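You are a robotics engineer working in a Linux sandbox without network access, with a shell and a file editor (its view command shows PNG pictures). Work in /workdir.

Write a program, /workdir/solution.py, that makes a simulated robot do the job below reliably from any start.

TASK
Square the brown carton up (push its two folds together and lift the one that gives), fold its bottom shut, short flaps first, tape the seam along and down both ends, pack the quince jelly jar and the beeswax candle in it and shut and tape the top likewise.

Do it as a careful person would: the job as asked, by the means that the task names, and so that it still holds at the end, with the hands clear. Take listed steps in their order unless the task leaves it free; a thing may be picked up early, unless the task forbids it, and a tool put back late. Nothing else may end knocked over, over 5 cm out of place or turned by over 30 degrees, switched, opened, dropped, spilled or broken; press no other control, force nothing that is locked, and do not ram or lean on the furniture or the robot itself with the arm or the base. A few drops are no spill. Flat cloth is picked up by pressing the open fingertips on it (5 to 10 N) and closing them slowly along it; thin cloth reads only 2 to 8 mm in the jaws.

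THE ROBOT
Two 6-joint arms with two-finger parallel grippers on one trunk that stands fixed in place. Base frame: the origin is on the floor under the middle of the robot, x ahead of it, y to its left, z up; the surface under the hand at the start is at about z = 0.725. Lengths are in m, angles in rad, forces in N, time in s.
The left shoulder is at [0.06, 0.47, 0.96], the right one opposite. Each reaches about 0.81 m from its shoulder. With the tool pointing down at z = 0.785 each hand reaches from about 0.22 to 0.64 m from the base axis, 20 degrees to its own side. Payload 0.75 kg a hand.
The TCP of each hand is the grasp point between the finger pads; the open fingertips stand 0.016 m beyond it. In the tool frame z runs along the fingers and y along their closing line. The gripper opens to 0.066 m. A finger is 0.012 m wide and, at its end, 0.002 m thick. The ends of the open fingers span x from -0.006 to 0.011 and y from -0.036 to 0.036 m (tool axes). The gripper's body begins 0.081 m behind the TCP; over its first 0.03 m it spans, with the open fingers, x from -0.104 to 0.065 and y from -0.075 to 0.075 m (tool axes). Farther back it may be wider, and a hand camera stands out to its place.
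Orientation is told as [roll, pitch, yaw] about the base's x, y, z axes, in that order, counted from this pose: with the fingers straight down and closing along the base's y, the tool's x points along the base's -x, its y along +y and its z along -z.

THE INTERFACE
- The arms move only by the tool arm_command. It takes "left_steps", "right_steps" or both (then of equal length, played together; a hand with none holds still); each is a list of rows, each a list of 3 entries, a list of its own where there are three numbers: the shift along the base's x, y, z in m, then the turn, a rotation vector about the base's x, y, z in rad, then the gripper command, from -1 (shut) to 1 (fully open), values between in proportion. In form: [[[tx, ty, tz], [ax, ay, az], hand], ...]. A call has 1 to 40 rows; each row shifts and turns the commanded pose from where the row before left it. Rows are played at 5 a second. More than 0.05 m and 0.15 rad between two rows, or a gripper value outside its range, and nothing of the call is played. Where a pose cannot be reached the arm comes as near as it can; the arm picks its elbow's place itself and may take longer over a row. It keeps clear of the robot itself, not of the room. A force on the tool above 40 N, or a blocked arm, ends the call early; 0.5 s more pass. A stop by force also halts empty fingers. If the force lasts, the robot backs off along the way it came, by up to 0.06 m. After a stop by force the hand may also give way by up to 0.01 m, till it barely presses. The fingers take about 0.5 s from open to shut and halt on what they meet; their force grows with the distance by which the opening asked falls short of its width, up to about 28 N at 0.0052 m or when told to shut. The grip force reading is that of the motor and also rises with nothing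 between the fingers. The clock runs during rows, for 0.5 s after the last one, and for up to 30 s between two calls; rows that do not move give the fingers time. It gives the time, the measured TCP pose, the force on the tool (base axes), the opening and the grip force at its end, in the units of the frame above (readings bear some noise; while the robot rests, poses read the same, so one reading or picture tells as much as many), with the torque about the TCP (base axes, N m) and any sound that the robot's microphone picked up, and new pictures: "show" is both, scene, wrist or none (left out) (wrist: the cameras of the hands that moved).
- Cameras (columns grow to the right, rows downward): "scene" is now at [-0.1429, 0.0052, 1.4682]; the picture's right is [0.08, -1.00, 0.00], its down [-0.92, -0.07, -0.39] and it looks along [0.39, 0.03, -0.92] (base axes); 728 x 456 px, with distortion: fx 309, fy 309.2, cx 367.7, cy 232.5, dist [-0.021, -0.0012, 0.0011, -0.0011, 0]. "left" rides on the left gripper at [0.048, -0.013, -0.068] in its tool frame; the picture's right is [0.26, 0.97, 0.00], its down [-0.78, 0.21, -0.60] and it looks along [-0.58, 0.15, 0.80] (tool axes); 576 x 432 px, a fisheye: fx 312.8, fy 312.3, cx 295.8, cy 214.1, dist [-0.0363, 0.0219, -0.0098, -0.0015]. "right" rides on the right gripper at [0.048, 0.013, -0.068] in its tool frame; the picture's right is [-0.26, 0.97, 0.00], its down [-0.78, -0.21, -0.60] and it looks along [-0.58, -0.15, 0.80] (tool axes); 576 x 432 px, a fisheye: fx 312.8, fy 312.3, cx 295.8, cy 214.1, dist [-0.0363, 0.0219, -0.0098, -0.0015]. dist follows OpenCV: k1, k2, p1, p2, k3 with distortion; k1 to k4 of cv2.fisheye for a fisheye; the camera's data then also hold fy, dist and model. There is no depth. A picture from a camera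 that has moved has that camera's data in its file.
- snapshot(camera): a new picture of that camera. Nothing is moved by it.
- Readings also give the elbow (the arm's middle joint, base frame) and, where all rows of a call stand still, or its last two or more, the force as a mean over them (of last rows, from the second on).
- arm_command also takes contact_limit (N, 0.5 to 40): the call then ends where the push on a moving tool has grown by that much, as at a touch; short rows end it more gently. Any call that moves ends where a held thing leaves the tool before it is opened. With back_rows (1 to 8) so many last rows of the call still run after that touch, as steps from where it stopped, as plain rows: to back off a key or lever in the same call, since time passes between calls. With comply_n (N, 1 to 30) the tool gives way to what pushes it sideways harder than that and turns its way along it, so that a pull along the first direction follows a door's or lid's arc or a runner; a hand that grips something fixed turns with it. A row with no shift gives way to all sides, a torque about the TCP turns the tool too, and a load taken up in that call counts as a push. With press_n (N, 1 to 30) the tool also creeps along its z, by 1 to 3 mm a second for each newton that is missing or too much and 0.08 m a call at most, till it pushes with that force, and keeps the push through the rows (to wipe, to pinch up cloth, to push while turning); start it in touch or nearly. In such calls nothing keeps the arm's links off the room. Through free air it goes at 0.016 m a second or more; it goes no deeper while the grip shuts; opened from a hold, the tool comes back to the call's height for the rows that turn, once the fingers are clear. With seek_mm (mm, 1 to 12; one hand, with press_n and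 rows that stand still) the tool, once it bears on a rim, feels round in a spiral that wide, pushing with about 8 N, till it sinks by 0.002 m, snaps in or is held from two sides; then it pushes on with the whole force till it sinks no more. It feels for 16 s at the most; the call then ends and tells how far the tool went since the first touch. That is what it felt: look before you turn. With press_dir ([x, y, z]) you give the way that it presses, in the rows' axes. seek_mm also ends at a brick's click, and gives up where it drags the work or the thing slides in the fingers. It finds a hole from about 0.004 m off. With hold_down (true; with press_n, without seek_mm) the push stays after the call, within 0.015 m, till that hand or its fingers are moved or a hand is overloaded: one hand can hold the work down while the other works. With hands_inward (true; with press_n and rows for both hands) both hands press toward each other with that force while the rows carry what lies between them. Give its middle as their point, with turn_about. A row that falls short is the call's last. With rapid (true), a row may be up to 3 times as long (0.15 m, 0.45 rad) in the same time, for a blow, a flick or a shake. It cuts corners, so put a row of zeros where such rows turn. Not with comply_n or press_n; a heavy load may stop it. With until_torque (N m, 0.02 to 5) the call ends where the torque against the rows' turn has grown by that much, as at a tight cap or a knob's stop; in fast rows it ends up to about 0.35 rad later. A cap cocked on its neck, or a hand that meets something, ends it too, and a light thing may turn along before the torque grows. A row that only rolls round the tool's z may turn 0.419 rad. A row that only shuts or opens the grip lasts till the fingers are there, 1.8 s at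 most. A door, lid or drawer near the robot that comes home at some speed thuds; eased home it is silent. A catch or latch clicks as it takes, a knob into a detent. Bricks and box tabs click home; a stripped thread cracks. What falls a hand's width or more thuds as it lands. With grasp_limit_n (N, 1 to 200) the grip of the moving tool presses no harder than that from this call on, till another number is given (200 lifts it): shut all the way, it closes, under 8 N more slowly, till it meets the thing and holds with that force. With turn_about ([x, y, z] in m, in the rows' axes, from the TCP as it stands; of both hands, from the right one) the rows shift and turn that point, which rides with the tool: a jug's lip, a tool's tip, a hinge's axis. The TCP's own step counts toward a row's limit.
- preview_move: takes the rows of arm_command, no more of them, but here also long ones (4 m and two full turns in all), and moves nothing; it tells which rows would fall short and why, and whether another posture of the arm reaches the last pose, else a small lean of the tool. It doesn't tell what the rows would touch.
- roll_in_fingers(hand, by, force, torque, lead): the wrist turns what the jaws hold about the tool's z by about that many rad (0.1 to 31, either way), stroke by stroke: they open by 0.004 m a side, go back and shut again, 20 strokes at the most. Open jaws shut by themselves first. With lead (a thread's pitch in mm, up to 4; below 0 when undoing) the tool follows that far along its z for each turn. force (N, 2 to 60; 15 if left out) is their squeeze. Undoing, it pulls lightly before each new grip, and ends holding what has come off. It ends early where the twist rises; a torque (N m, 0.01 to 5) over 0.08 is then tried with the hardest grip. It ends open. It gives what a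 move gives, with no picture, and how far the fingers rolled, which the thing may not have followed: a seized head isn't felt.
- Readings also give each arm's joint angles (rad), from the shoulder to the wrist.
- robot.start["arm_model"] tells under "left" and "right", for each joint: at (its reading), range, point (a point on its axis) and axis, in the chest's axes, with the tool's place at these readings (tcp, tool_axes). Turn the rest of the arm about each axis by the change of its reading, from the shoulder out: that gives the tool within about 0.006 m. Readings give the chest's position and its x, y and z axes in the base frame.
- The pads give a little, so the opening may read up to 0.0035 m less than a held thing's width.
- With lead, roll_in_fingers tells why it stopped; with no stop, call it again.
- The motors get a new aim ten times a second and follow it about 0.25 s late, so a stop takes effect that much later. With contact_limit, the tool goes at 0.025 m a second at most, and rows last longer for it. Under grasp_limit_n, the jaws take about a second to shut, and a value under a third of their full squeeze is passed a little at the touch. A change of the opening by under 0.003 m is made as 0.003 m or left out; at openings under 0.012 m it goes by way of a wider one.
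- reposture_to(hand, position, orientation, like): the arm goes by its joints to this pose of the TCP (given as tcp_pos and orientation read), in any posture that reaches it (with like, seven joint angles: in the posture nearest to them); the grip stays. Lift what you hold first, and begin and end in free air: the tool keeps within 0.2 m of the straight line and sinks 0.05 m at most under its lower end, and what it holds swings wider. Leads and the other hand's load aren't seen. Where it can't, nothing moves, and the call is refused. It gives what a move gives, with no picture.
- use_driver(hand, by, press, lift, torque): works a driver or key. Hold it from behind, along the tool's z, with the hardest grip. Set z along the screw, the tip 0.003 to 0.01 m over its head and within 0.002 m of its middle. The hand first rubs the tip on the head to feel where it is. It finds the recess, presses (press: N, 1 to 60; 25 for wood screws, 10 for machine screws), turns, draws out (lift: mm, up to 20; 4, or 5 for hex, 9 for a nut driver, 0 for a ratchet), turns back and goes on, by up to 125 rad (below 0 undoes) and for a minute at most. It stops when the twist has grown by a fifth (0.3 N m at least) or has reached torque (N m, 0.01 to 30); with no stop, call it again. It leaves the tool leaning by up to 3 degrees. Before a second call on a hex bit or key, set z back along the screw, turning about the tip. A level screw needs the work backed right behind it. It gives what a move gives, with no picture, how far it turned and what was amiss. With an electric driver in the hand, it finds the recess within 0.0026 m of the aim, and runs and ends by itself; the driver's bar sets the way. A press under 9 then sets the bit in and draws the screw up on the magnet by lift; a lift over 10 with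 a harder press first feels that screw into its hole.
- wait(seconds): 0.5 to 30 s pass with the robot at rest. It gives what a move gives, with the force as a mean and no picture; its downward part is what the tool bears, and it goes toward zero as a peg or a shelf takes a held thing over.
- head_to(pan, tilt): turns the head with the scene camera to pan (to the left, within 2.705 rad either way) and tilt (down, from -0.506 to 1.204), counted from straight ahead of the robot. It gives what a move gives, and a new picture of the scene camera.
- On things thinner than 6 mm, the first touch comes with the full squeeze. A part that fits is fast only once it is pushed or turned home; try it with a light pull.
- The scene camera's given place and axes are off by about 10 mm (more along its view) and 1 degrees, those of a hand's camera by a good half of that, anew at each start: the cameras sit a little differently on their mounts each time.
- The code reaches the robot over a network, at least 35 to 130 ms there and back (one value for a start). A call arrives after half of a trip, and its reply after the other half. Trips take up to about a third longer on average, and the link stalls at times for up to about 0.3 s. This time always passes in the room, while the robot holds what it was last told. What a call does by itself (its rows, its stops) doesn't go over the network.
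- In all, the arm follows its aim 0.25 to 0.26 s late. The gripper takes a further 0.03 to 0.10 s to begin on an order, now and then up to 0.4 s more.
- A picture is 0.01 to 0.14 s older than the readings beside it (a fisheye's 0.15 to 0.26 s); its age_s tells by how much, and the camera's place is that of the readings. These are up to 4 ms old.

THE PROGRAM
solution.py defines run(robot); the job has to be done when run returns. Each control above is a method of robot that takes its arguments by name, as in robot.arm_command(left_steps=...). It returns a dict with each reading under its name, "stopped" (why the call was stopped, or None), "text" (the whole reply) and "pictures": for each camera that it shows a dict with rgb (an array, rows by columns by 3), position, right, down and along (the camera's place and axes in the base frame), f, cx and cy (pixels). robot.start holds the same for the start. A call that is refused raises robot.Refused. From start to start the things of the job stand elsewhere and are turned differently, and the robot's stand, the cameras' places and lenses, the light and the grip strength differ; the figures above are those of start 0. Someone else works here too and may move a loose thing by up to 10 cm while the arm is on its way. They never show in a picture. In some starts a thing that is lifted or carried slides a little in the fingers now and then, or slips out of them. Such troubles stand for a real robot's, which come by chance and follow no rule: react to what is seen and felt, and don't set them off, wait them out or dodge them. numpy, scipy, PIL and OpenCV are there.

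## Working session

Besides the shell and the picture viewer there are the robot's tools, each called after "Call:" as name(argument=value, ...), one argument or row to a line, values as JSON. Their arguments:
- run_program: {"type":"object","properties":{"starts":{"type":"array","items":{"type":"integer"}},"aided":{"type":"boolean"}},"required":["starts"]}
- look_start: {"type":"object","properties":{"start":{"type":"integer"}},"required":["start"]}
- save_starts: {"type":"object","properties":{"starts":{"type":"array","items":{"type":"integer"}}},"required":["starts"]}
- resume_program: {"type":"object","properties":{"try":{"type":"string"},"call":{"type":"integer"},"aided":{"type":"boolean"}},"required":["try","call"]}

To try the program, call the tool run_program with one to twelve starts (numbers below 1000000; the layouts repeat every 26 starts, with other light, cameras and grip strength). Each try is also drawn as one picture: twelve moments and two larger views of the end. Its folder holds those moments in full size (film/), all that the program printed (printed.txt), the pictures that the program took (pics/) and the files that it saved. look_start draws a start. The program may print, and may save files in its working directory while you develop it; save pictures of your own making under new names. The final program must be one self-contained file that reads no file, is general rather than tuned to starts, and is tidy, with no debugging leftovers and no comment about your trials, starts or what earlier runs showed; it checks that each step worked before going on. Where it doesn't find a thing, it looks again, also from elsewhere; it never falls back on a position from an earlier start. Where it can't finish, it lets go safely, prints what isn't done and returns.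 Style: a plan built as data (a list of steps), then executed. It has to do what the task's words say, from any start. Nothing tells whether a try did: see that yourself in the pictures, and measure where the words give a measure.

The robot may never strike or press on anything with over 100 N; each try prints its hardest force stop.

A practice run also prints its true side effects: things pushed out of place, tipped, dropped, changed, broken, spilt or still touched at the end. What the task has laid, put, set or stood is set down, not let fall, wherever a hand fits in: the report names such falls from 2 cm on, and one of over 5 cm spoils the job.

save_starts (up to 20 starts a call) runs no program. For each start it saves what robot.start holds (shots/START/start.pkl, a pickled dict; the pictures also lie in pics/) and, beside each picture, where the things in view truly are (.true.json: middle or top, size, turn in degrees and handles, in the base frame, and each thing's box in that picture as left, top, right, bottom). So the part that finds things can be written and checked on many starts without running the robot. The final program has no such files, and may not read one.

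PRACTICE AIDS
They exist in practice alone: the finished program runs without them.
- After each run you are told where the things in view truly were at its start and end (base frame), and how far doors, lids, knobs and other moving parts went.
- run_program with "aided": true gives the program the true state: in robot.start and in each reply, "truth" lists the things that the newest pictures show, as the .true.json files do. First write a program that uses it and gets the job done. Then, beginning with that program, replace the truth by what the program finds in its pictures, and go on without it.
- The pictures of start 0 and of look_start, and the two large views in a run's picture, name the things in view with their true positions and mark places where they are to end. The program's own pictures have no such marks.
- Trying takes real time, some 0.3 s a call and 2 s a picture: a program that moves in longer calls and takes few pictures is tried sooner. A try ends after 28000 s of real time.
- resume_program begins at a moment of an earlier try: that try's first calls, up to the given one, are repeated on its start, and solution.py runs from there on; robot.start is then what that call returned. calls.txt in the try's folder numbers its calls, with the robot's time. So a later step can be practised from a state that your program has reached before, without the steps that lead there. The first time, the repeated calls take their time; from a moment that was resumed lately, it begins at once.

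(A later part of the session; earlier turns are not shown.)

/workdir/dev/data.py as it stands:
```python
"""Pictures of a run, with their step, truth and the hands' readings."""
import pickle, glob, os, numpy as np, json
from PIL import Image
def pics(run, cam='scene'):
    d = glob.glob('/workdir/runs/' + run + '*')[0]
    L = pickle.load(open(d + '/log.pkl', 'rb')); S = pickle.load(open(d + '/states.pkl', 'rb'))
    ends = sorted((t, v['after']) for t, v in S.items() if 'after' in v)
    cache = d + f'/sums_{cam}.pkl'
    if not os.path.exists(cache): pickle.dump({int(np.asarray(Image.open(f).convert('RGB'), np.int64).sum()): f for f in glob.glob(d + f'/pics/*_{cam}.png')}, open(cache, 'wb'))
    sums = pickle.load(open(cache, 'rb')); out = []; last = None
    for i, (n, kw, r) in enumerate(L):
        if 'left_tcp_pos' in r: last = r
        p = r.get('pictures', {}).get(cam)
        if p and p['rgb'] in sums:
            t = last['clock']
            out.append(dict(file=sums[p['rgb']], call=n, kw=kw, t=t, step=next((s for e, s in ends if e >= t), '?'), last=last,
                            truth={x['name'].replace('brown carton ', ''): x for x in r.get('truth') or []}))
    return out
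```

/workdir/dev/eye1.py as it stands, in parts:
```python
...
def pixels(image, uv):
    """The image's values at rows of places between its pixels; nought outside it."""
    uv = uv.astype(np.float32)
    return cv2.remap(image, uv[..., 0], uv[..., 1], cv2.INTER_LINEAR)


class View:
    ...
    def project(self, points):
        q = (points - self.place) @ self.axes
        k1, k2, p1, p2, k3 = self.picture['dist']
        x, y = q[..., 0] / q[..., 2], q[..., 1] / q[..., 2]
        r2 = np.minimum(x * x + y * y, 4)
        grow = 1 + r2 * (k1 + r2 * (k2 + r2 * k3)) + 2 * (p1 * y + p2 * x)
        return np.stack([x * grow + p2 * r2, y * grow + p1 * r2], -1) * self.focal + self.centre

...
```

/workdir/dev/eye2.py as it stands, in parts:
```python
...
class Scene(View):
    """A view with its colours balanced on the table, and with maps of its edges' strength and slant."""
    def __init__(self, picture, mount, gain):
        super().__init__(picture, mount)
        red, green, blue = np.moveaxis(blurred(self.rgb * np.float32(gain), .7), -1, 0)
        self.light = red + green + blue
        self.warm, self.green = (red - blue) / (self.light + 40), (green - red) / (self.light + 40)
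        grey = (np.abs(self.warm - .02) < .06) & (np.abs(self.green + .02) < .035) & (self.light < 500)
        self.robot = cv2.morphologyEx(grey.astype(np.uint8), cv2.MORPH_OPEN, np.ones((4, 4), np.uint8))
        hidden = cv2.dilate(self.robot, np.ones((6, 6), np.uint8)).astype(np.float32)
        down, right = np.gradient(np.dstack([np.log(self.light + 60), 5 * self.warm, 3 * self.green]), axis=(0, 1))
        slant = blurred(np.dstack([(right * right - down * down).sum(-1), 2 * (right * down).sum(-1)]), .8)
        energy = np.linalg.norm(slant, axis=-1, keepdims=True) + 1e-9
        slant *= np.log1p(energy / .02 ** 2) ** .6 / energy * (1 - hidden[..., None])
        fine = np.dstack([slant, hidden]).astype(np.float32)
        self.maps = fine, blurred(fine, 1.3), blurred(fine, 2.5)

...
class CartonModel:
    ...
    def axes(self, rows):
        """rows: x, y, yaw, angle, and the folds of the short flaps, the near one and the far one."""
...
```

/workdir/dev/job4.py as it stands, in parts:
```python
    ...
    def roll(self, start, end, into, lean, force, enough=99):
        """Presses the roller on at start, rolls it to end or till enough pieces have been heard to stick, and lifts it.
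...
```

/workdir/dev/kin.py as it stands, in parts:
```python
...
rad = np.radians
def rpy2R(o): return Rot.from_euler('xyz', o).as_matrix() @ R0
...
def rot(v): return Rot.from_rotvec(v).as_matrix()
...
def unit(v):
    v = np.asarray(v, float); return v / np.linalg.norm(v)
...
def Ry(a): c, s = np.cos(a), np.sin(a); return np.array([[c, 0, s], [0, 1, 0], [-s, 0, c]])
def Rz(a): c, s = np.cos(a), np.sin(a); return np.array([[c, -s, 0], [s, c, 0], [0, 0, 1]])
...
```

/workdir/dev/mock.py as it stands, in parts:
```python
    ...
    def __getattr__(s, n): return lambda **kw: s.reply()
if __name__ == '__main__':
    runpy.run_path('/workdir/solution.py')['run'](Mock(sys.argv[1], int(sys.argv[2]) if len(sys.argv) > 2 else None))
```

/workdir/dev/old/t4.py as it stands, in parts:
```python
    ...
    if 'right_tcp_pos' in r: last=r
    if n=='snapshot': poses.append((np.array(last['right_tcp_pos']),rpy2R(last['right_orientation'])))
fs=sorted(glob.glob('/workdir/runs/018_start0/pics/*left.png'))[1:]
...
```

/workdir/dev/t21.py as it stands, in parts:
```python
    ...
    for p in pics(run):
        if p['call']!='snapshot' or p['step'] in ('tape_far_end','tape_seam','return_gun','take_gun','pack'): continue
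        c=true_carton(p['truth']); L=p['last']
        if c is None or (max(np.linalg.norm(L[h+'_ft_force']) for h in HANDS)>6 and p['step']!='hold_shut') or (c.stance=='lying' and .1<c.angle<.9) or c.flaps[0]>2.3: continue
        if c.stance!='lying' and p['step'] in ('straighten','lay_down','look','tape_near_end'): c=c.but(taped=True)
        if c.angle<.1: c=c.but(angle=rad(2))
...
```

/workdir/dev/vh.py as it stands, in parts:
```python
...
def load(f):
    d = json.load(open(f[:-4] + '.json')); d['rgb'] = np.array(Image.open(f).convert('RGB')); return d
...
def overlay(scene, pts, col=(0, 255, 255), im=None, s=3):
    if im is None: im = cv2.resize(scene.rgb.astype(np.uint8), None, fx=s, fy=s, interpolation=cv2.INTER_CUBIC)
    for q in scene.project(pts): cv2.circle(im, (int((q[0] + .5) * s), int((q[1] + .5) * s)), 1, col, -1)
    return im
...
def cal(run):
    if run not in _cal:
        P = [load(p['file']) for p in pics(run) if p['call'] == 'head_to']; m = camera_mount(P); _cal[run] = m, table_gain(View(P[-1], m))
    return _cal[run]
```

View /workdir/v/a.png

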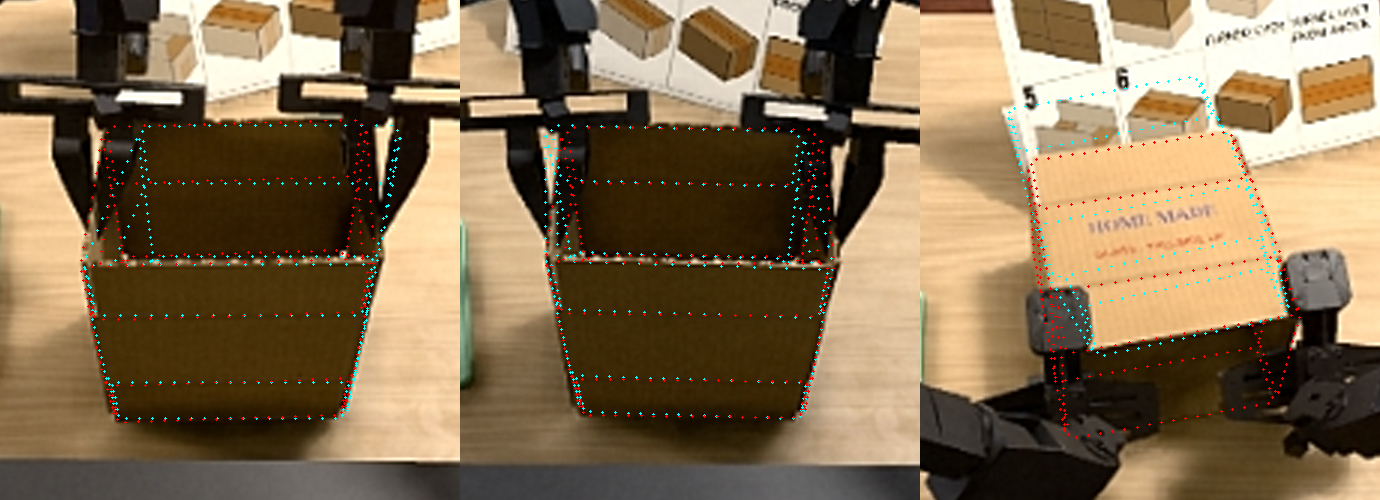

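```bash
cd /workdir/dev; cat > t23.py <<'E'
from vh import *
ims=[]
for run in ('078_start7','078_start15','075_start2','075_start4','075_start9','074_start12'):
    m,g=cal(run)
    p=[p for p in pics(run) if p['call']=='head_to'][-1]
    sc=Scene(load(p['file']),m,g); t=p['truth']['green tape gun']; print(run,t)
    u=sc.project(np.array(t['centre'])); im=cv2.resize(sc.rgb.astype(np.uint8),None,fx=3,fy=3,interpolation=cv2.INTER_CUBIC); u=(u*3).astype(int)
    ims.append(im[u[1]-250:u[1]+250,u[0]-230:u[0]+230])
Image.fromarray(np.vstack([np.hstack(ims[:3]),np.hstack(ims[3:])])).save('/workdir/v/a.png')
E
python3 t23.py
```

```text
078_start7 {'name': 'green tape gun', 'centre': [0.345, -0.382, 0.754], 'size': [0.307, 0.125, 0.058], 'yaw': 6.0, 'tilt': 0, 'foot_top_z': [0.725, 0.783], 'handles': [[0.254, -0.408, 0.754]]}
078_start15 {'name': 'green tape gun', 'centre': [0.352, -0.321, 0.754], 'size': [0.307, 0.125, 0.058], 'yaw': -24.0, 'tilt': 0, 'foot_top_z': [0.725, 0.783], 'handles': [[0.26, -0.298, 0.754]]}
075_start2 {'name': 'green tape gun', 'centre': [0.349, -0.37, 0.754], 'size': [0.307, 0.125, 0.058], 'yaw': -12.0, 'tilt': 0, 'foot_top_z': [0.725, 0.783], 'handles': [[0.254, -0.367, 0.754]]}
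075_start4 {'name': 'green tape gun', 'centre': [0.381, -0.32, 0.754], 'size': [0.307, 0.125, 0.058], 'yaw': 25.0, 'tilt': 0, 'foot_top_z': [0.725, 0.783], 'handles': [[0.304, -0.375, 0.754]]}
075_start9 {'name': 'green tape gun', 'centre': [0.384, -0.358, 0.754], 'size': [0.307, 0.125, 0.058], 'yaw': -14.0, 'tilt': 0, 'foot_top_z': [0.725, 0.783], 'handles': [[0.289, -0.352, 0.754]]}
074_start12 {'name': 'green tape gun', 'centre': [0.342, -0.318, 0.754], 'size': [0.307, 0.125, 0.058], 'yaw': 1.0, 'tilt': 0, 'foot_top_z': [0.725, 0.783], 'handles': [[0.248, -0.336, 0.754]]}
```

View /workdir/v/a.png

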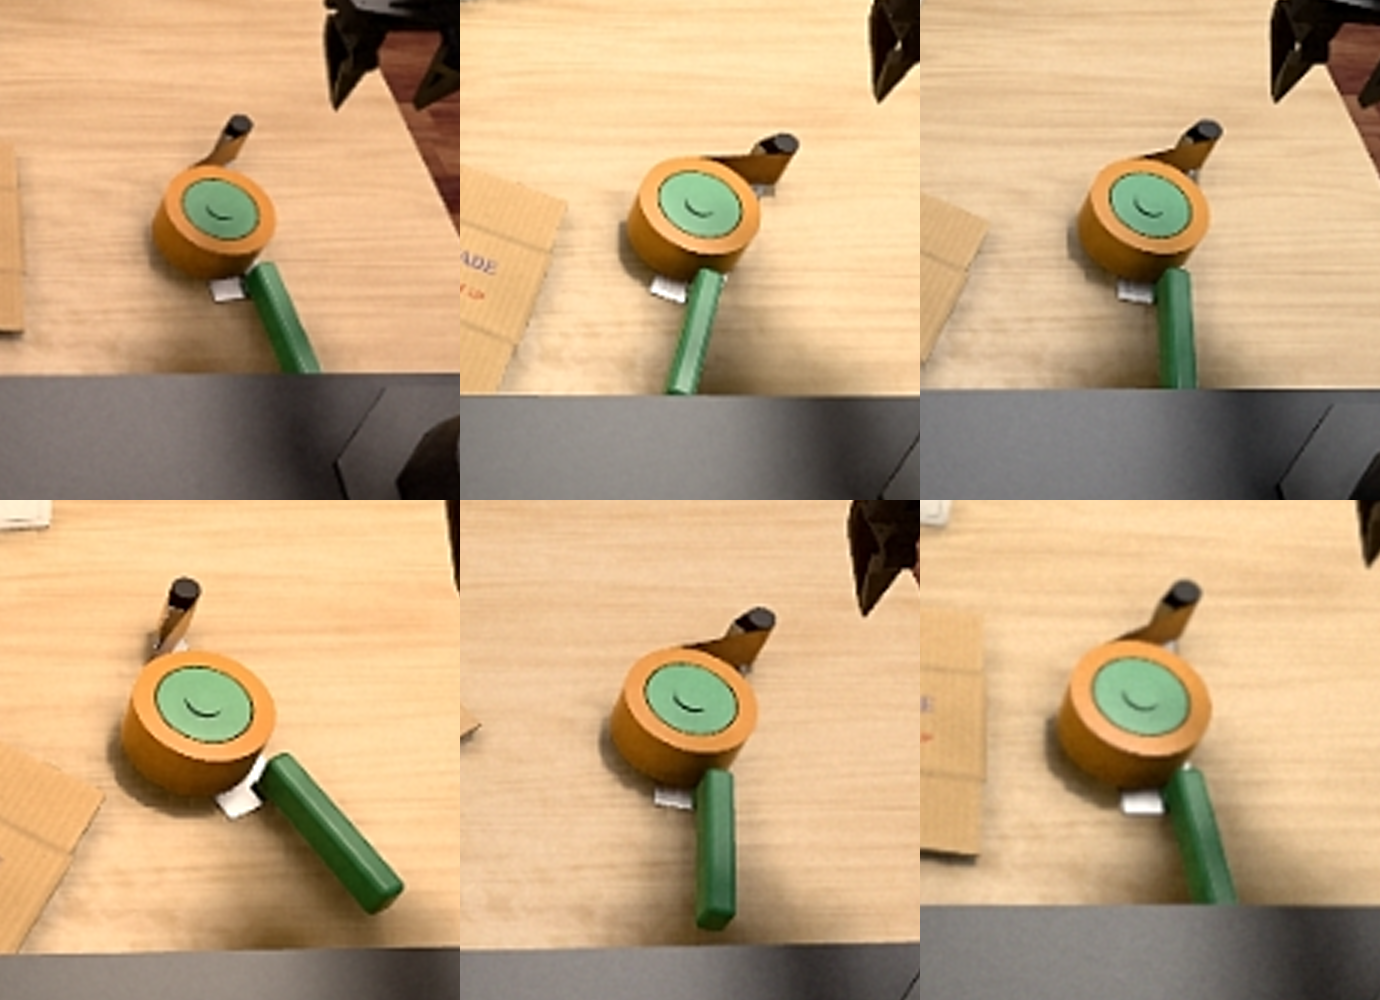

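```bash
cd /workdir/dev; cat > t23.py <<'E'
from vh import *
ims=[]
run='078_start7'; m,g=cal(run)
P=[p for p in pics(run) if p['step'] in('take_gun','tape_far_end','tape_seam','tape_near_end','return_gun') and 'green tape gun' in p['truth']]
print([(p['file'][-13:-10],p['step']) for p in P])
for p in [P[i] for i in (1,2,3,4,5,6,7,9,11,12,13,14)]:
    sc=Scene(load(p['file']),m,g); t=p['truth']['green tape gun']
    u=sc.project(np.array(t['centre'])); im=cv2.resize(sc.rgb.astype(np.uint8),None,fx=2,fy=2,interpolation=cv2.INTER_CUBIC); u=(u*2).astype(int)
    im=np.pad(im,((200,200),(200,200),(0,0))); u+=200
    im=im[u[1]-170:u[1]+190,u[0]-180:u[0]+180].copy(); cv2.putText(im,p['file'][-13:-10]+p['step'],(4,16),0,.55,(0,255,255),1); ims.append(im)
Image.fromarray(np.vstack([np.hstack(ims[i:i+4]) for i in (0,4,8)])).save('/workdir/v/a.png')
E
python3 t23.py
```

```text
[('216', 'take_gun'), ('222', 'take_gun'), ('224', 'take_gun'), ('226', 'take_gun'), ('236', 'take_gun'), ('242', 'tape_far_end'), ('249', 'tape_far_end'), ('258', 'tape_seam'), ('262', 'tape_seam'), ('273', 'tape_seam'), ('279', 'tape_seam'), ('290', 'tape_seam'), ('297', 'tape_seam'), ('309', 'tape_near_end'), ('316', 'tape_near_end'), ('327', 'tape_near_end'), ('332', 'return_gun'), ('334', 'return_gun'), ('337', 'return_gun'), ('495', 'take_gun'), ('501', 'take_gun'), ('503', 'take_gun'), ('505', 'take_gun'), ('514', 'take_gun'), ('521', 'tape_far_end'), ('527', 'tape_far_end'), ('538', 'tape_seam'), ('542', 'tape_seam'), ('551', 'tape_seam'), ('554', 'tape_seam'), ('565', 'tape_seam'), ('571', 'tape_seam'), ('578', 'tape_seam'), ('586', 'tape_seam'), ('599', 'tape_near_end'), ('605', 'tape_near_end'), ('614', 'tape_near_end'), ('619', 'return_gun'), ('621', 'return_gun'), ('624', 'return_gun')]
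```

View /workdir/v/a.png

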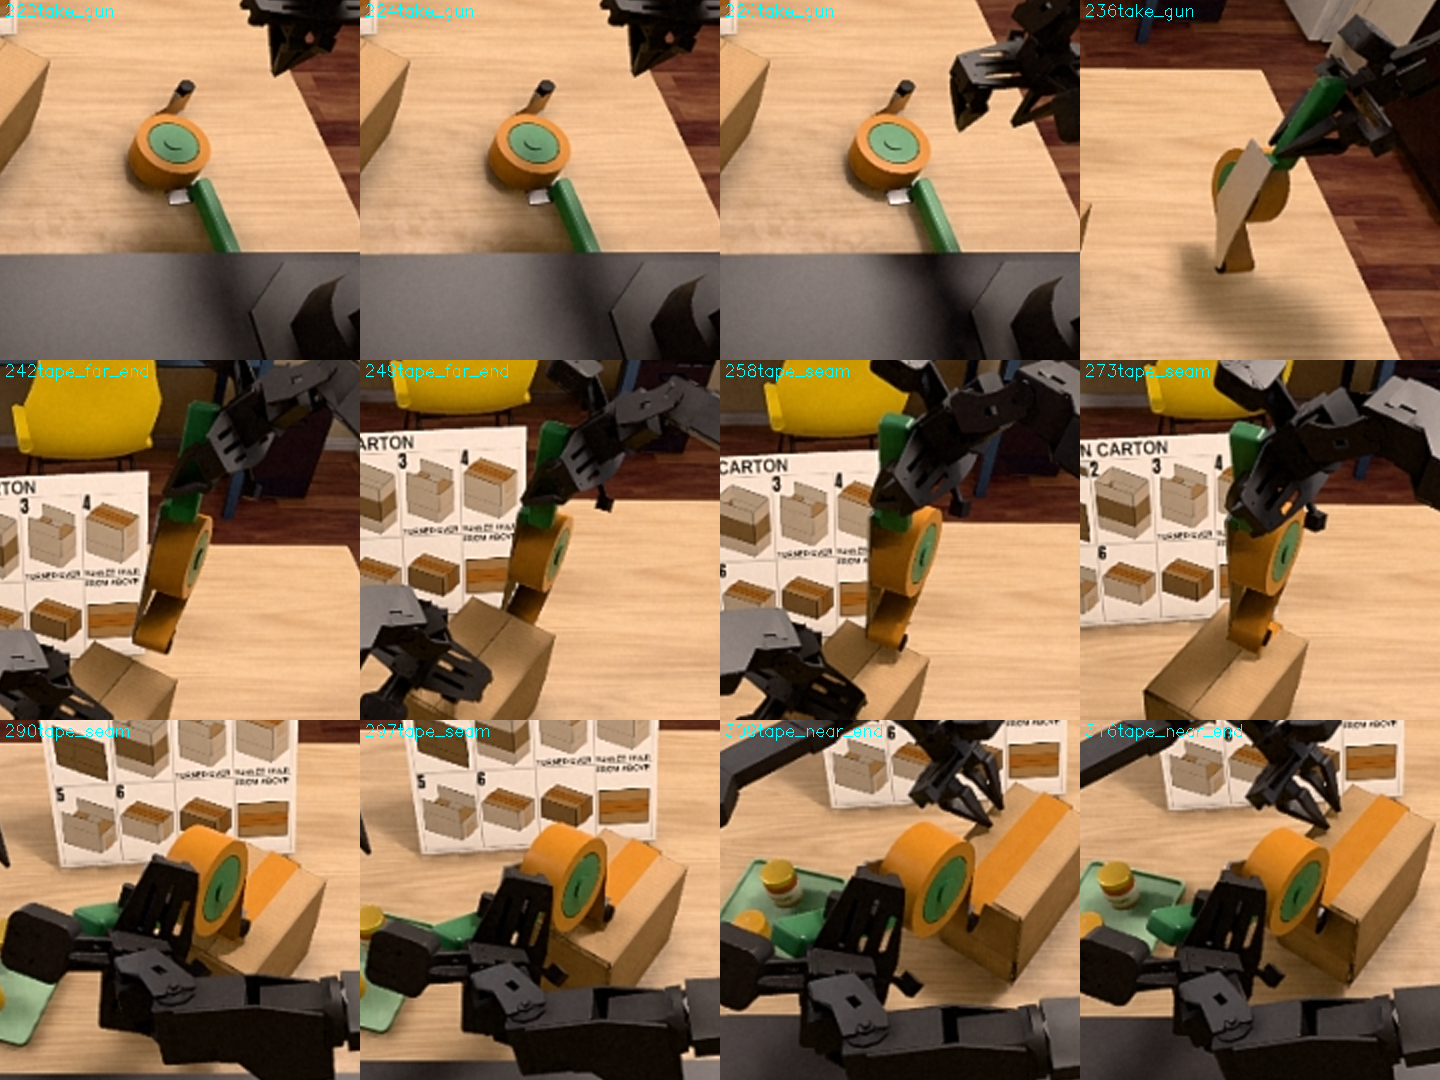

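```bash
cd /workdir/dev; cat > t23.py <<'E'
from vh import *
ims=[]
for run in ('078_start7','078_start15','075_start2','075_start4','075_start9','074_start12'):
    m,g=cal(run)
    p=[p for p in pics(run) if p['call']=='head_to'][-1]
    sc=Scene(load(p['file']),m,g); t=p['truth']['gift tray']; print(run,t, p['truth']['quince jelly jar'], p['truth']['beeswax candle'], p['truth'].get('carton leaflet'))
    u=sc.project(np.array(t['centre'])); im=cv2.resize(np.clip(sc.rgb*g,0,255).astype(np.uint8),None,fx=4,fy=4,interpolation=cv2.INTER_CUBIC); u=(u*4).astype(int)
    ims.append(im[u[1]-220:u[1]+200,u[0]-230:u[0]+230])
Image.fromarray(np.vstack([np.hstack(ims[:3]),np.hstack(ims[3:])])).save('/workdir/v/a.png')
E
python3 t23.py; grep -h "^grip" ../runs/078_start7/log.txt
```

```text
078_start7 {'name': 'gift tray', 'centre': [0.384, 0.306, 0.732], 'size': [0.17, 0.2, 0.014], 'yaw': -106.0, 'tilt': 0, 'foot_top_z': [0.725, 0.739]} {'name': 'quince jelly jar', 'centre': [0.427, 0.293, 0.763], 'size': [0.05, 0.05, 0.066], 'yaw': -106.0, 'tilt': 0, 'foot_top_z': [0.73, 0.796]} {'name': 'beeswax candle', 'centre': [0.341, 0.319, 0.76], 'size': [0.046, 0.046, 0.061], 'yaw': -16.0, 'tilt': 0, 'foot_top_z': [0.73, 0.791]} None
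078_start15 {'name': 'gift tray', 'centre': [0.399, 0.32, 0.732], 'size': [0.17, 0.2, 0.014], 'yaw': -83.0, 'tilt': 0, 'foot_top_z': [0.725, 0.739]} {'name': 'quince jelly jar', 'centre': [0.443, 0.326, 0.763], 'size': [0.05, 0.05, 0.066], 'yaw': -83.0, 'tilt': 0, 'foot_top_z': [0.73, 0.796]} {'name': 'beeswax candle', 'centre': [0.354, 0.314, 0.76], 'size': [0.046, 0.046, 0.061], 'yaw': 7.0, 'tilt': 0, 'foot_top_z': [0.73, 0.791]} None
075_start2 {'name': 'gift tray', 'centre': [0.383, 0.31, 0.732], 'size': [0.17, 0.2, 0.014], 'yaw': -79.0, 'tilt': 0, 'foot_top_z': [0.725, 0.739]} {'name': 'quince jelly jar', 'centre': [0.427, 0.318, 0.763], 'size': [0.05, 0.05, 0.066], 'yaw': -79.0, 'tilt': 0, 'foot_top_z': [0.73, 0.796]} {'name': 'beeswax candle', 'centre': [0.339, 0.301, 0.76], 'size': [0.046, 0.046, 0.061], 'yaw': 11.0, 'tilt': 0, 'foot_top_z': [0.73, 0.791]} None
075_start4 {'name': 'gift tray', 'centre': [0.389, 0.306, 0.732], 'size': [0.17, 0.2, 0.014], 'yaw': -93.0, 'tilt': 0, 'foot_top_z': [0.725, 0.739]} {'name': 'quince jelly jar', 'centre': [0.434, 0.303, 0.763], 'size': [0.05, 0.05, 0.066], 'yaw': -93.0, 'tilt': 0, 'foot_top_z': [0.73, 0.796]} {'name': 'beeswax candle', 'centre': [0.344, 0.308, 0.76], 'size': [0.046, 0.046, 0.061], 'yaw': -3.0, 'tilt': 0, 'foot_top_z': [0.73, 0.791]} None
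075_start9 {'name': 'gift tray', 'centre': [0.389, 0.296, 0.732], 'size': [0.17, 0.2, 0.014], 'yaw': -82.0, 'tilt': 0, 'foot_top_z': [0.725, 0.739]} {'name': 'quince jelly jar', 'centre': [0.434, 0.303, 0.763], 'size': [0.05, 0.05, 0.066], 'yaw': -82.0, 'tilt': 0, 'foot_top_z': [0.73, 0.796]} {'name': 'beeswax candle', 'centre': [0.345, 0.29, 0.76], 'size': [0.046, 0.046, 0.061], 'yaw': 8.0, 'tilt': 0, 'foot_top_z': [0.73, 0.791]} None
074_start12 {'name': 'gift tray', 'centre': [0.392, 0.323, 0.732], 'size': [0.17, 0.2, 0.014], 'yaw': -101.0, 'tilt': 0, 'foot_top_z': [0.725, 0.739]} {'name': 'quince jelly jar', 'centre': [0.436, 0.315, 0.763], 'size': [0.05, 0.05, 0.066], 'yaw': -101.0, 'tilt': 0, 'foot_top_z': [0.73, 0.796]} {'name': 'beeswax candle', 'centre': [0.348, 0.332, 0.76], 'size': [0.046, 0.046, 0.061], 'yaw': -11.0, 'tilt': 0, 'foot_top_z': [0.73, 0.791]} None
grip r t 311.7 p [ 0.286 -0.405  0.746] e [-2. -0. -1.] [-0.  0.  0.] F [0.5, 0.3, 0.0] op 0.0219
grip l t 583.0 p [0.426 0.295 0.793] e [-1.  0. -1.] [-0.  0. -1.] F [-0.4, -0.2, 4.2] op 0.0488
grip l t 617.3 p [0.341 0.321 0.788] e [ 0.  1. -1.] [0. 0. 0.] F [0.9, -0.9, 3.8] op 0.045
grip r t 745.5 p [ 0.289 -0.41   0.746] e [ 1.  0. -1.] [-0. -0.  0.] F [-1.6, -0.6, 1.4] op 0.0222
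```

View /workdir/v/a.png

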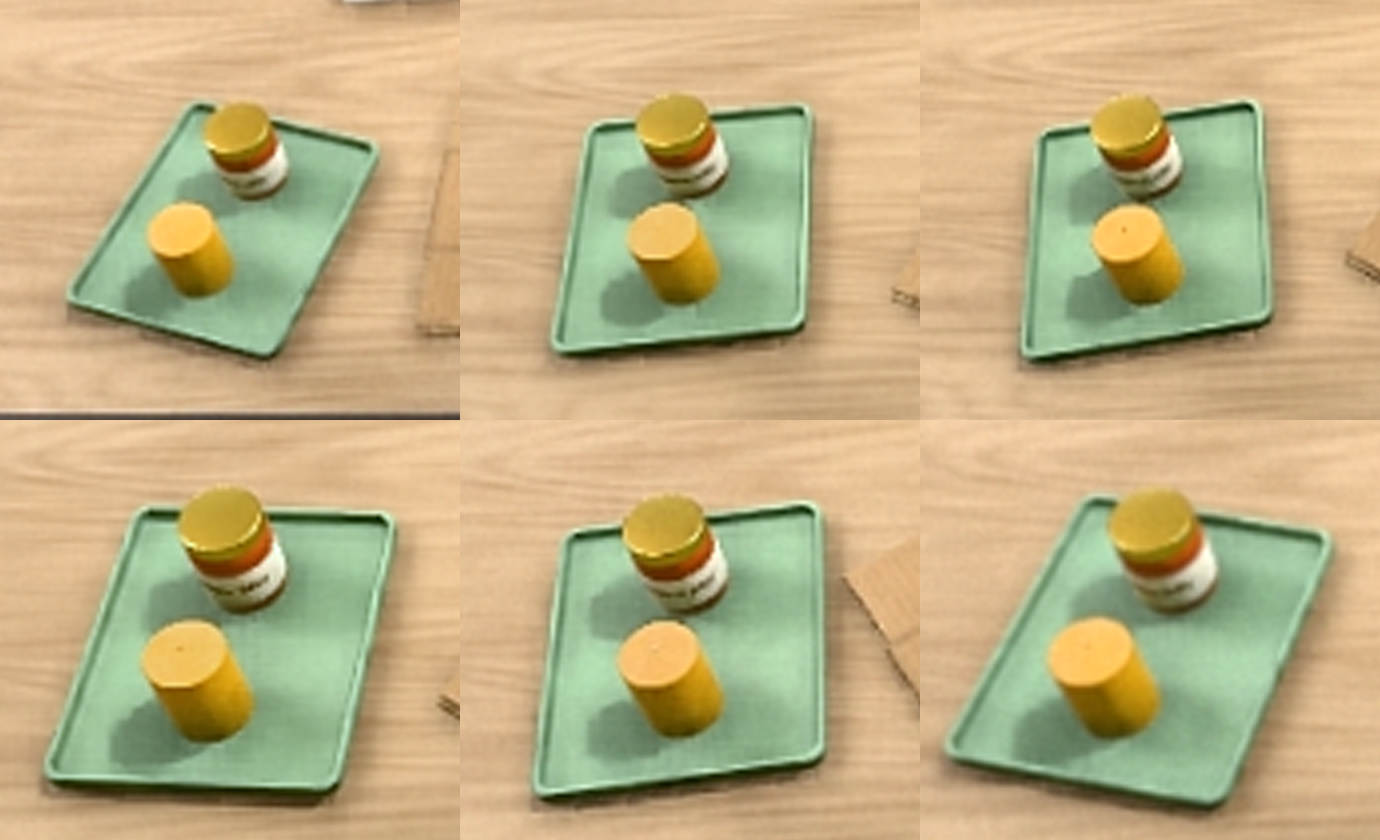

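```bash
cd /workdir/dev; cat > eye3.py <<'E'


class Rod:
    """A round rod or, with a higher power, a boxy one, along the last of its axes. colours: of its side and its ends."""

    def __init__(self, centre, size, colours, axes=np.eye(3), power=2):
        self.centre, self.half, self.colours, self.axes, self.power = np.array(centre), np.array(size) / 2, colours, axes, power
        turn = np.linspace(0, 2 * np.pi, int(np.clip(size[0] * 500, 14, 48)), endpoint=False) + .1
        ring = np.c_[np.cos(turn), np.sin(turn), 0 * turn]
        self.ring = ring / np.linalg.norm(ring, power, axis=1, keepdims=True) * self.half @ axes.T
        self.end, self.along = self.half[2] * axes[:, 2], np.linspace(-.9, .9, 2 + int(size[2] / .007))[:, None]

    def holds(self, points):
        q = np.abs((points - self.centre) @ self.axes) / (self.half - .0008)
        return (np.linalg.norm(q[..., :2], self.power, axis=-1) < 1) & (q[..., 2] < 1)

    def edges(self, eye):
        """Points of the rims and of the outline seen from the eye, and their tangents."""
        way = np.cross(self.axes[:, 2], eye - self.centre) @ self.axes * self.half
        outline = np.sign(way) * np.abs(way) ** (1 / (self.power - 1))
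        outline = outline / np.linalg.norm(outline, self.power) * self.half @ self.axes.T
        round_ = np.roll(self.ring, 1, 0) - np.roll(self.ring, -1, 0)
        points = [self.ring + self.end, self.ring - self.end, self.along * self.end + outline, self.along * self.end - outline]
        tangents = np.vstack([round_, round_, np.tile(self.end, (2 * len(self.along), 1))])
        return self.centre + np.vstack(points), tangents / np.linalg.norm(tangents, axis=1, keepdims=True)

    def patches(self):
        side = self.centre + (self.ring[::2, None] + .8 * self.along[::2] * self.end).reshape(-1, 3)
        ends = self.centre + np.vstack([k * self.ring[::2] + end * self.end for k in (.5, .82) for end in (-1, 1)])
        return [(points, colour) for points, colour in zip((side, ends), self.colours) if colour]


def unhidden(points, eye, rods):
    rays = (eye - points) / np.linalg.norm(eye - points, axis=1, keepdims=True)
    path = points + np.arange(.002, .16, .002)[:, None, None] * rays
    return ~np.any([rod.holds(path).any(0) for rod in rods], 0)


GUN = [Rod([-.11, .058, 0], [.11, .11, .05], ('orange', 'orange')),
       Rod([-.11, .058, 0], [.074, .074, .053], (None, 'green')),
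       Rod([0, 0, 0], [.024, .024, .052], (None, 'black')),
       Rod([-.2345, .034, 0], [.034, .024, .121], ('green', 'green'), Ry(np.pi / 2), 4),
       Rod([-.09, .052, -.0275], [.2, .05, .003], (None, None), Rz(-.2), 6)]
E
cat > t24.py <<'E'
from vh import *
def true_gun(p):
    g=p['truth']['green tape gun']
    if g['tilt']<3:
        A=Rz(rad(g['yaw'])); return np.array(g['handles'][0])+A@[.234,-.034,0],A
    d=unit(np.array(g['centre'])-g['handles'][0]); R=rpy2R(p['last']['right_orientation'])
    y=-R[:,1]; z=unit(np.cross(d,y)); x=rot(-z*np.arcsin(.185))@d
    return np.array(g['handles'][0])+.237*x-.0275*np.cross(z,x)+.0055*z, np.column_stack([x,np.cross(z,x),z])
def rod_pts(sc,rods,o,A):
    eye=(sc.place-o)@A; P=np.vstack([r.edges(eye)[0] for r in rods]); return o+P[unhidden(P,eye,rods)]@A.T
def crop(sc,pts,at,s=5,w=240,h=290):
    im=overlay(sc,pts,s=s); u=(sc.project(at)*s).astype(int)+400; im=np.pad(im,((400,400),(400,400),(0,0))); return im[u[1]-h:u[1]+h,u[0]-w:u[0]+w].copy()
if __name__=='__main__':
  ims=[]
  for run,n in (('075_start4',None),('078_start15',None),('078_start7','236'),('078_start7','242'),('078_start7','273'),('078_start7','309')):
    m,g=cal(run)
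    p=[p for p in pics(run) if (p['file'][-13:-10]==n if n else p['call']=='head_to')][-1]
    sc=Scene(load(p['file']),m,g); o,A=true_gun(p)
    ims.append(crop(sc,rod_pts(sc,GUN,o,A),o+A@[-.14,.04,0]))
  Image.fromarray(np.vstack([np.hstack(ims[:3]),np.hstack(ims[3:])])).save('/workdir/v/a.png')
E
python3 t24.py
```

```text
(no output)
```

View /workdir/v/a.png

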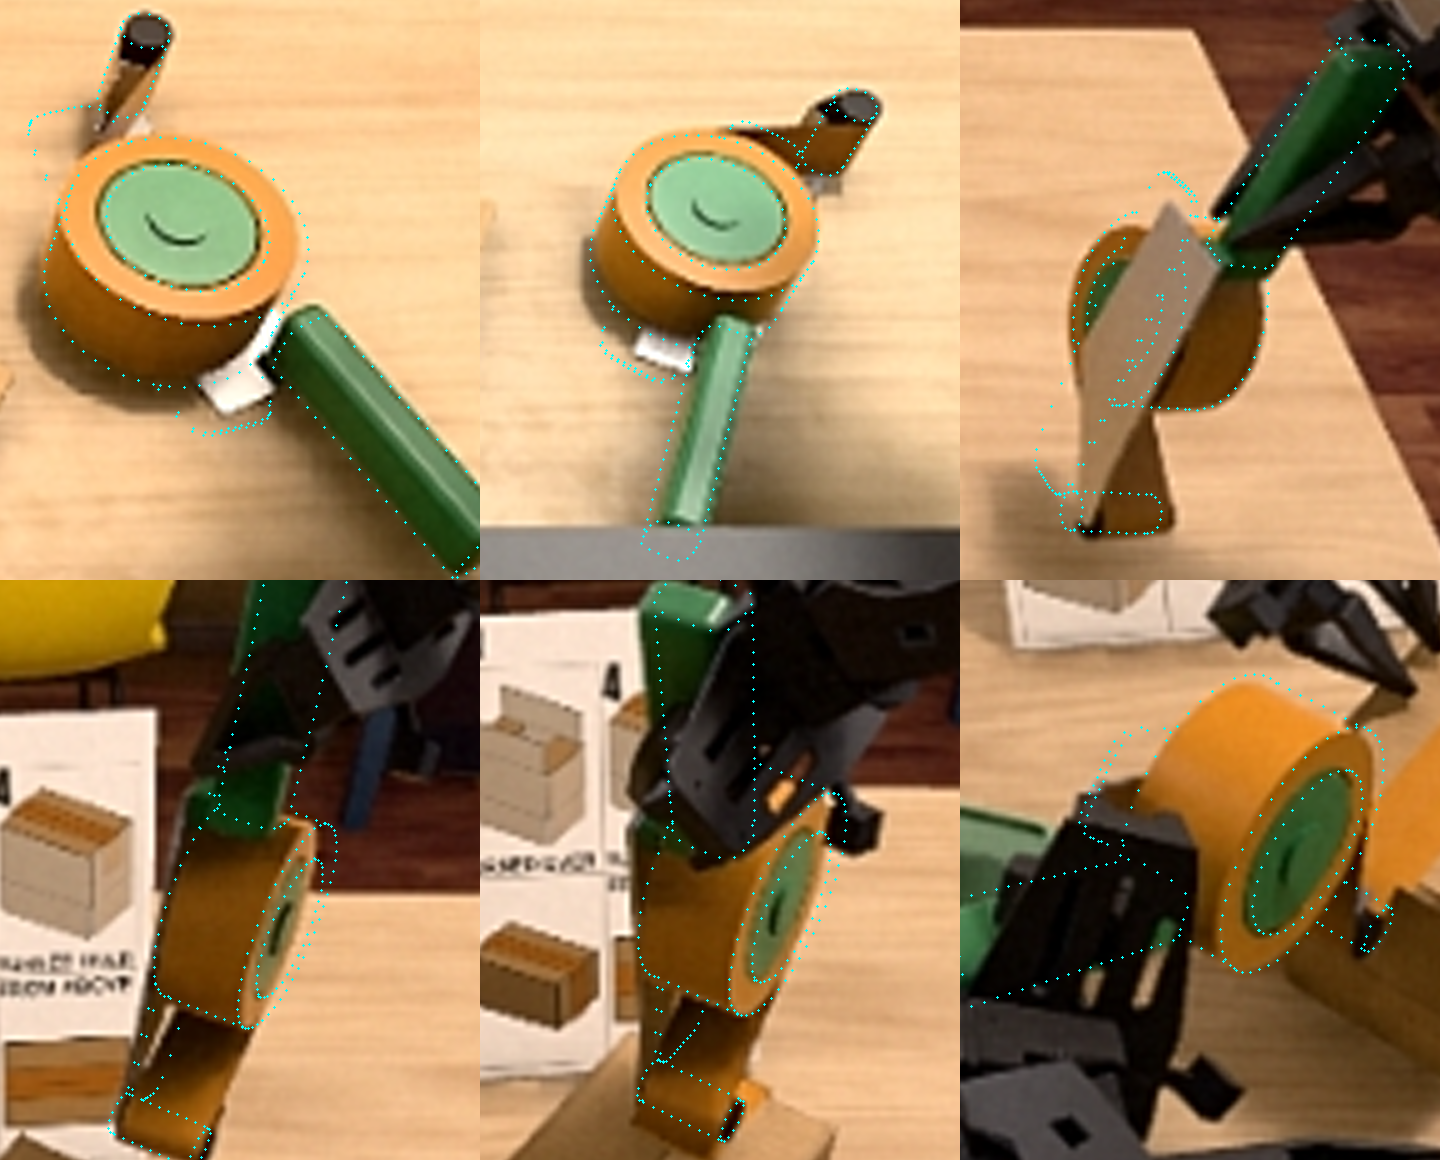

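```bash
cd /workdir/dev; python3 - <<'E'
import re
s=open('eye2.py').read()
s=s.replace("""        self.robot = cv2.morphologyEx(grey.astype(np.uint8), cv2.MORPH_OPEN, np.ones((4, 4), np.uint8))
""","""        _, parts, sizes, _ = cv2.connectedComponentsWithStats(cv2.morphologyEx(grey.astype(np.uint8), cv2.MORPH_OPEN, np.ones((4, 4), np.uint8)))
        self.robot = ((parts > 0) & (sizes[parts, cv2.CC_STAT_AREA] > 160)).astype(np.uint8)
""")
open('eye2.py','w').write(s)
E
cat > t25.py <<'E'
from t24 import *
for run in ('078_start7','078_start15','075_start2','075_start4','075_start9','074_start12'):
    m,g=cal(run); print(run,g)
    P=[p for p in pics(run) if p['call']=='head_to'][-1:]+[p for p in pics(run) if run=='078_start7' and p['file'][-13:-10] in('236','242','273','309')]
    for p in P:
        sc=Scene(load(p['file']),m,g); o,A=true_gun(p); eye=(sc.place-o)@A; out=[]
        M=np.dstack([sc.light/1000,sc.warm,sc.green]).astype(np.float32)
        for r in GUN:
            for pts,c in r.patches():
                k=unhidden(pts,eye,GUN)
                if k.sum(): v=pixels(M,sc.project(o+pts[k]@A.T)[None])[0]; out.append(f'{c} {np.median(v,0).round(2)}')
        print('  ',*out)
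        if p['call']=='head_to':
          for n,h,r in (('quince jelly jar',.066,.025),('beeswax candle',.061,.023)):
            c=np.array(p['truth'][n]['centre']); c[2]=.73; e=unit((sc.place-c)*[1,1,0])
            pts=np.array([c+h*Z]+[c+r*e+z*Z for z in (.008,.016,.024,.032,.04,.048,.056)])
            print('     ',n[:6],*pixels(M,sc.project(pts)[None])[0].round(2))
E
python3 t25.py
```

```text
078_start7 [1.055 1.13  1.198]
   orange [ 0.23  0.34 -0.15] orange [ 0.46  0.14 -0.02] green [ 0.43 -0.03  0.11] black [ 0.21  0.1  -0.06] green [0.17 0.03 0.11] green [ 0.17  0.02 -0.02]
      quince [ 0.42  0.33 -0.09] [ 0.23  0.14 -0.01] [ 0.3   0.12 -0.02] [ 0.32  0.1  -0.01] [ 0.37  0.1  -0.01] [ 0.39  0.13 -0.05] [ 0.21  0.41 -0.22] [ 0.22  0.49 -0.2 ]
      beeswa [ 0.57  0.28 -0.11] [ 0.25  0.35 -0.06] [ 0.25  0.44 -0.1 ] [ 0.26  0.46 -0.11] [ 0.28  0.46 -0.12] [ 0.29  0.47 -0.12] [ 0.31  0.48 -0.13] [ 0.37  0.43 -0.13]
   orange [ 0.19  0.3  -0.14] orange [ 0.42  0.13 -0.06] green [0.2  0.13 0.01] black [ 0.39  0.15 -0.07] green [0.11 0.02 0.12] green [0.11 0.   0.12]
   orange [ 0.17  0.45 -0.2 ] orange [ 0.35  0.24 -0.11] green [ 0.39  0.16 -0.06] black [ 0.2   0.38 -0.17] green [ 0.05  0.09 -0.01] green [0.14 0.01 0.14]
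   orange [ 0.18  0.42 -0.18] orange [ 0.36  0.26 -0.1 ] green [ 0.32  0.17 -0.03] black [ 0.14  0.4  -0.21] green [ 0.05  0.06 -0.03] green [ 0.29 -0.03  0.08]
   orange [ 0.4   0.33 -0.16] orange [ 0.22  0.28 -0.04] green [0.2  0.08 0.15] black [ 0.1   0.31 -0.15] green [ 0.02  0.1  -0.05] green [ 0.23 -0.05  0.19]
078_start15 [0.953 0.964 0.995]
   orange [ 0.26  0.28 -0.11] orange [ 0.49  0.11 -0.01] green [ 0.5  -0.02  0.09] black [ 0.24  0.08 -0.04] green [0.37 0.08 0.03] green [ 0.43  0.01 -0.01]
      quince [ 0.41  0.31 -0.08] [ 0.2   0.17 -0.02] [ 0.33  0.12 -0.02] [ 0.34  0.11 -0.01] [ 0.39  0.11 -0.02] [ 0.35  0.18 -0.08] [ 0.19  0.47 -0.25] [ 0.23  0.47 -0.18]
      beeswa [ 0.54  0.24 -0.08] [ 0.23  0.37 -0.07] [ 0.24  0.44 -0.1 ] [ 0.26  0.45 -0.11] [ 0.28  0.46 -0.12] [ 0.29  0.46 -0.13] [ 0.29  0.48 -0.14] [ 0.35  0.42 -0.13]
075_start2 [1.064 1.048 1.04 ]
   orange [ 0.22  0.32 -0.14] orange [ 0.48  0.13 -0.01] green [ 0.45 -0.02  0.1 ] black [ 0.22  0.07 -0.04] green [0.2  0.03 0.08] green [ 0.32  0.01 -0.01]
      quince [ 0.43  0.31 -0.08] [ 0.2   0.15 -0.02] [ 0.38  0.09 -0.01] [ 0.37  0.08 -0.01] [ 0.43  0.09 -0.02] [ 0.39  0.17 -0.08] [ 0.21  0.48 -0.27] [ 0.24  0.49 -0.22]
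      beeswa [ 0.56  0.28 -0.11] [ 0.23  0.39 -0.08] [ 0.24  0.46 -0.11] [ 0.26  0.46 -0.12] [ 0.28  0.46 -0.13] [ 0.3   0.47 -0.14] [ 0.3   0.48 -0.15] [ 0.38  0.42 -0.14]
075_start4 [0.955 1.015 1.098]
   orange [ 0.24  0.41 -0.17] orange [ 0.51  0.1  -0.01] green [ 0.5  -0.02  0.1 ] black [ 0.21  0.11 -0.05] green [0.15 0.05 0.1 ] green [0.15 0.18 0.02]
      quince [ 0.4   0.32 -0.08] [ 0.17  0.23 -0.04] [ 0.34  0.11 -0.02] [ 0.32  0.13 -0.02] [ 0.39  0.12 -0.03] [ 0.4   0.17 -0.08] [ 0.2   0.53 -0.3 ] [ 0.24  0.5  -0.2 ]
      beeswa [ 0.51  0.27 -0.09] [ 0.2   0.41 -0.08] [ 0.23  0.45 -0.1 ] [ 0.26  0.46 -0.11] [ 0.28  0.47 -0.12] [ 0.3   0.48 -0.13] [ 0.3   0.49 -0.14] [ 0.35  0.44 -0.14]
075_start9 [1.025 1.049 1.087]
   orange [ 0.25  0.37 -0.16] orange [ 0.49  0.13 -0.01] green [ 0.49 -0.02  0.1 ] black [ 0.23  0.09 -0.05] green [0.22 0.04 0.07] green [0.09 0.2  0.06]
      quince [ 0.41  0.3  -0.08] [ 0.16  0.21 -0.04] [ 0.36  0.1  -0.01] [ 0.31  0.12 -0.02] [ 0.42  0.1  -0.02] [ 0.38  0.17 -0.08] [ 0.2   0.52 -0.3 ] [ 0.24  0.49 -0.2 ]
      beeswa [ 0.55  0.23 -0.09] [ 0.21  0.38 -0.07] [ 0.24  0.44 -0.11] [ 0.28  0.44 -0.11] [ 0.29  0.46 -0.13] [ 0.29  0.47 -0.14] [ 0.3   0.48 -0.14] [ 0.36  0.42 -0.14]
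074_start12 [1.022 1.029 1.077]
   orange [ 0.21  0.36 -0.16] orange [ 0.5   0.1  -0.02] green [ 0.5  -0.02  0.09] black [ 0.23  0.07 -0.04] green [0.22 0.03 0.08] green [ 0.32  0.01 -0.01]
      quince [ 0.41  0.31 -0.08] [ 0.19  0.14 -0.01] [ 0.33  0.09 -0.01] [ 0.33  0.1  -0.  ] [ 0.36  0.1  -0.02] [ 0.4   0.13 -0.06] [ 0.19  0.46 -0.26] [ 0.23  0.47 -0.18]
      beeswa [ 0.55  0.27 -0.1 ] [ 0.22  0.37 -0.07] [ 0.24  0.45 -0.11] [ 0.27  0.46 -0.11] [ 0.29  0.46 -0.12] [ 0.3   0.47 -0.13] [ 0.31  0.48 -0.14] [ 0.38  0.42 -0.13]
```

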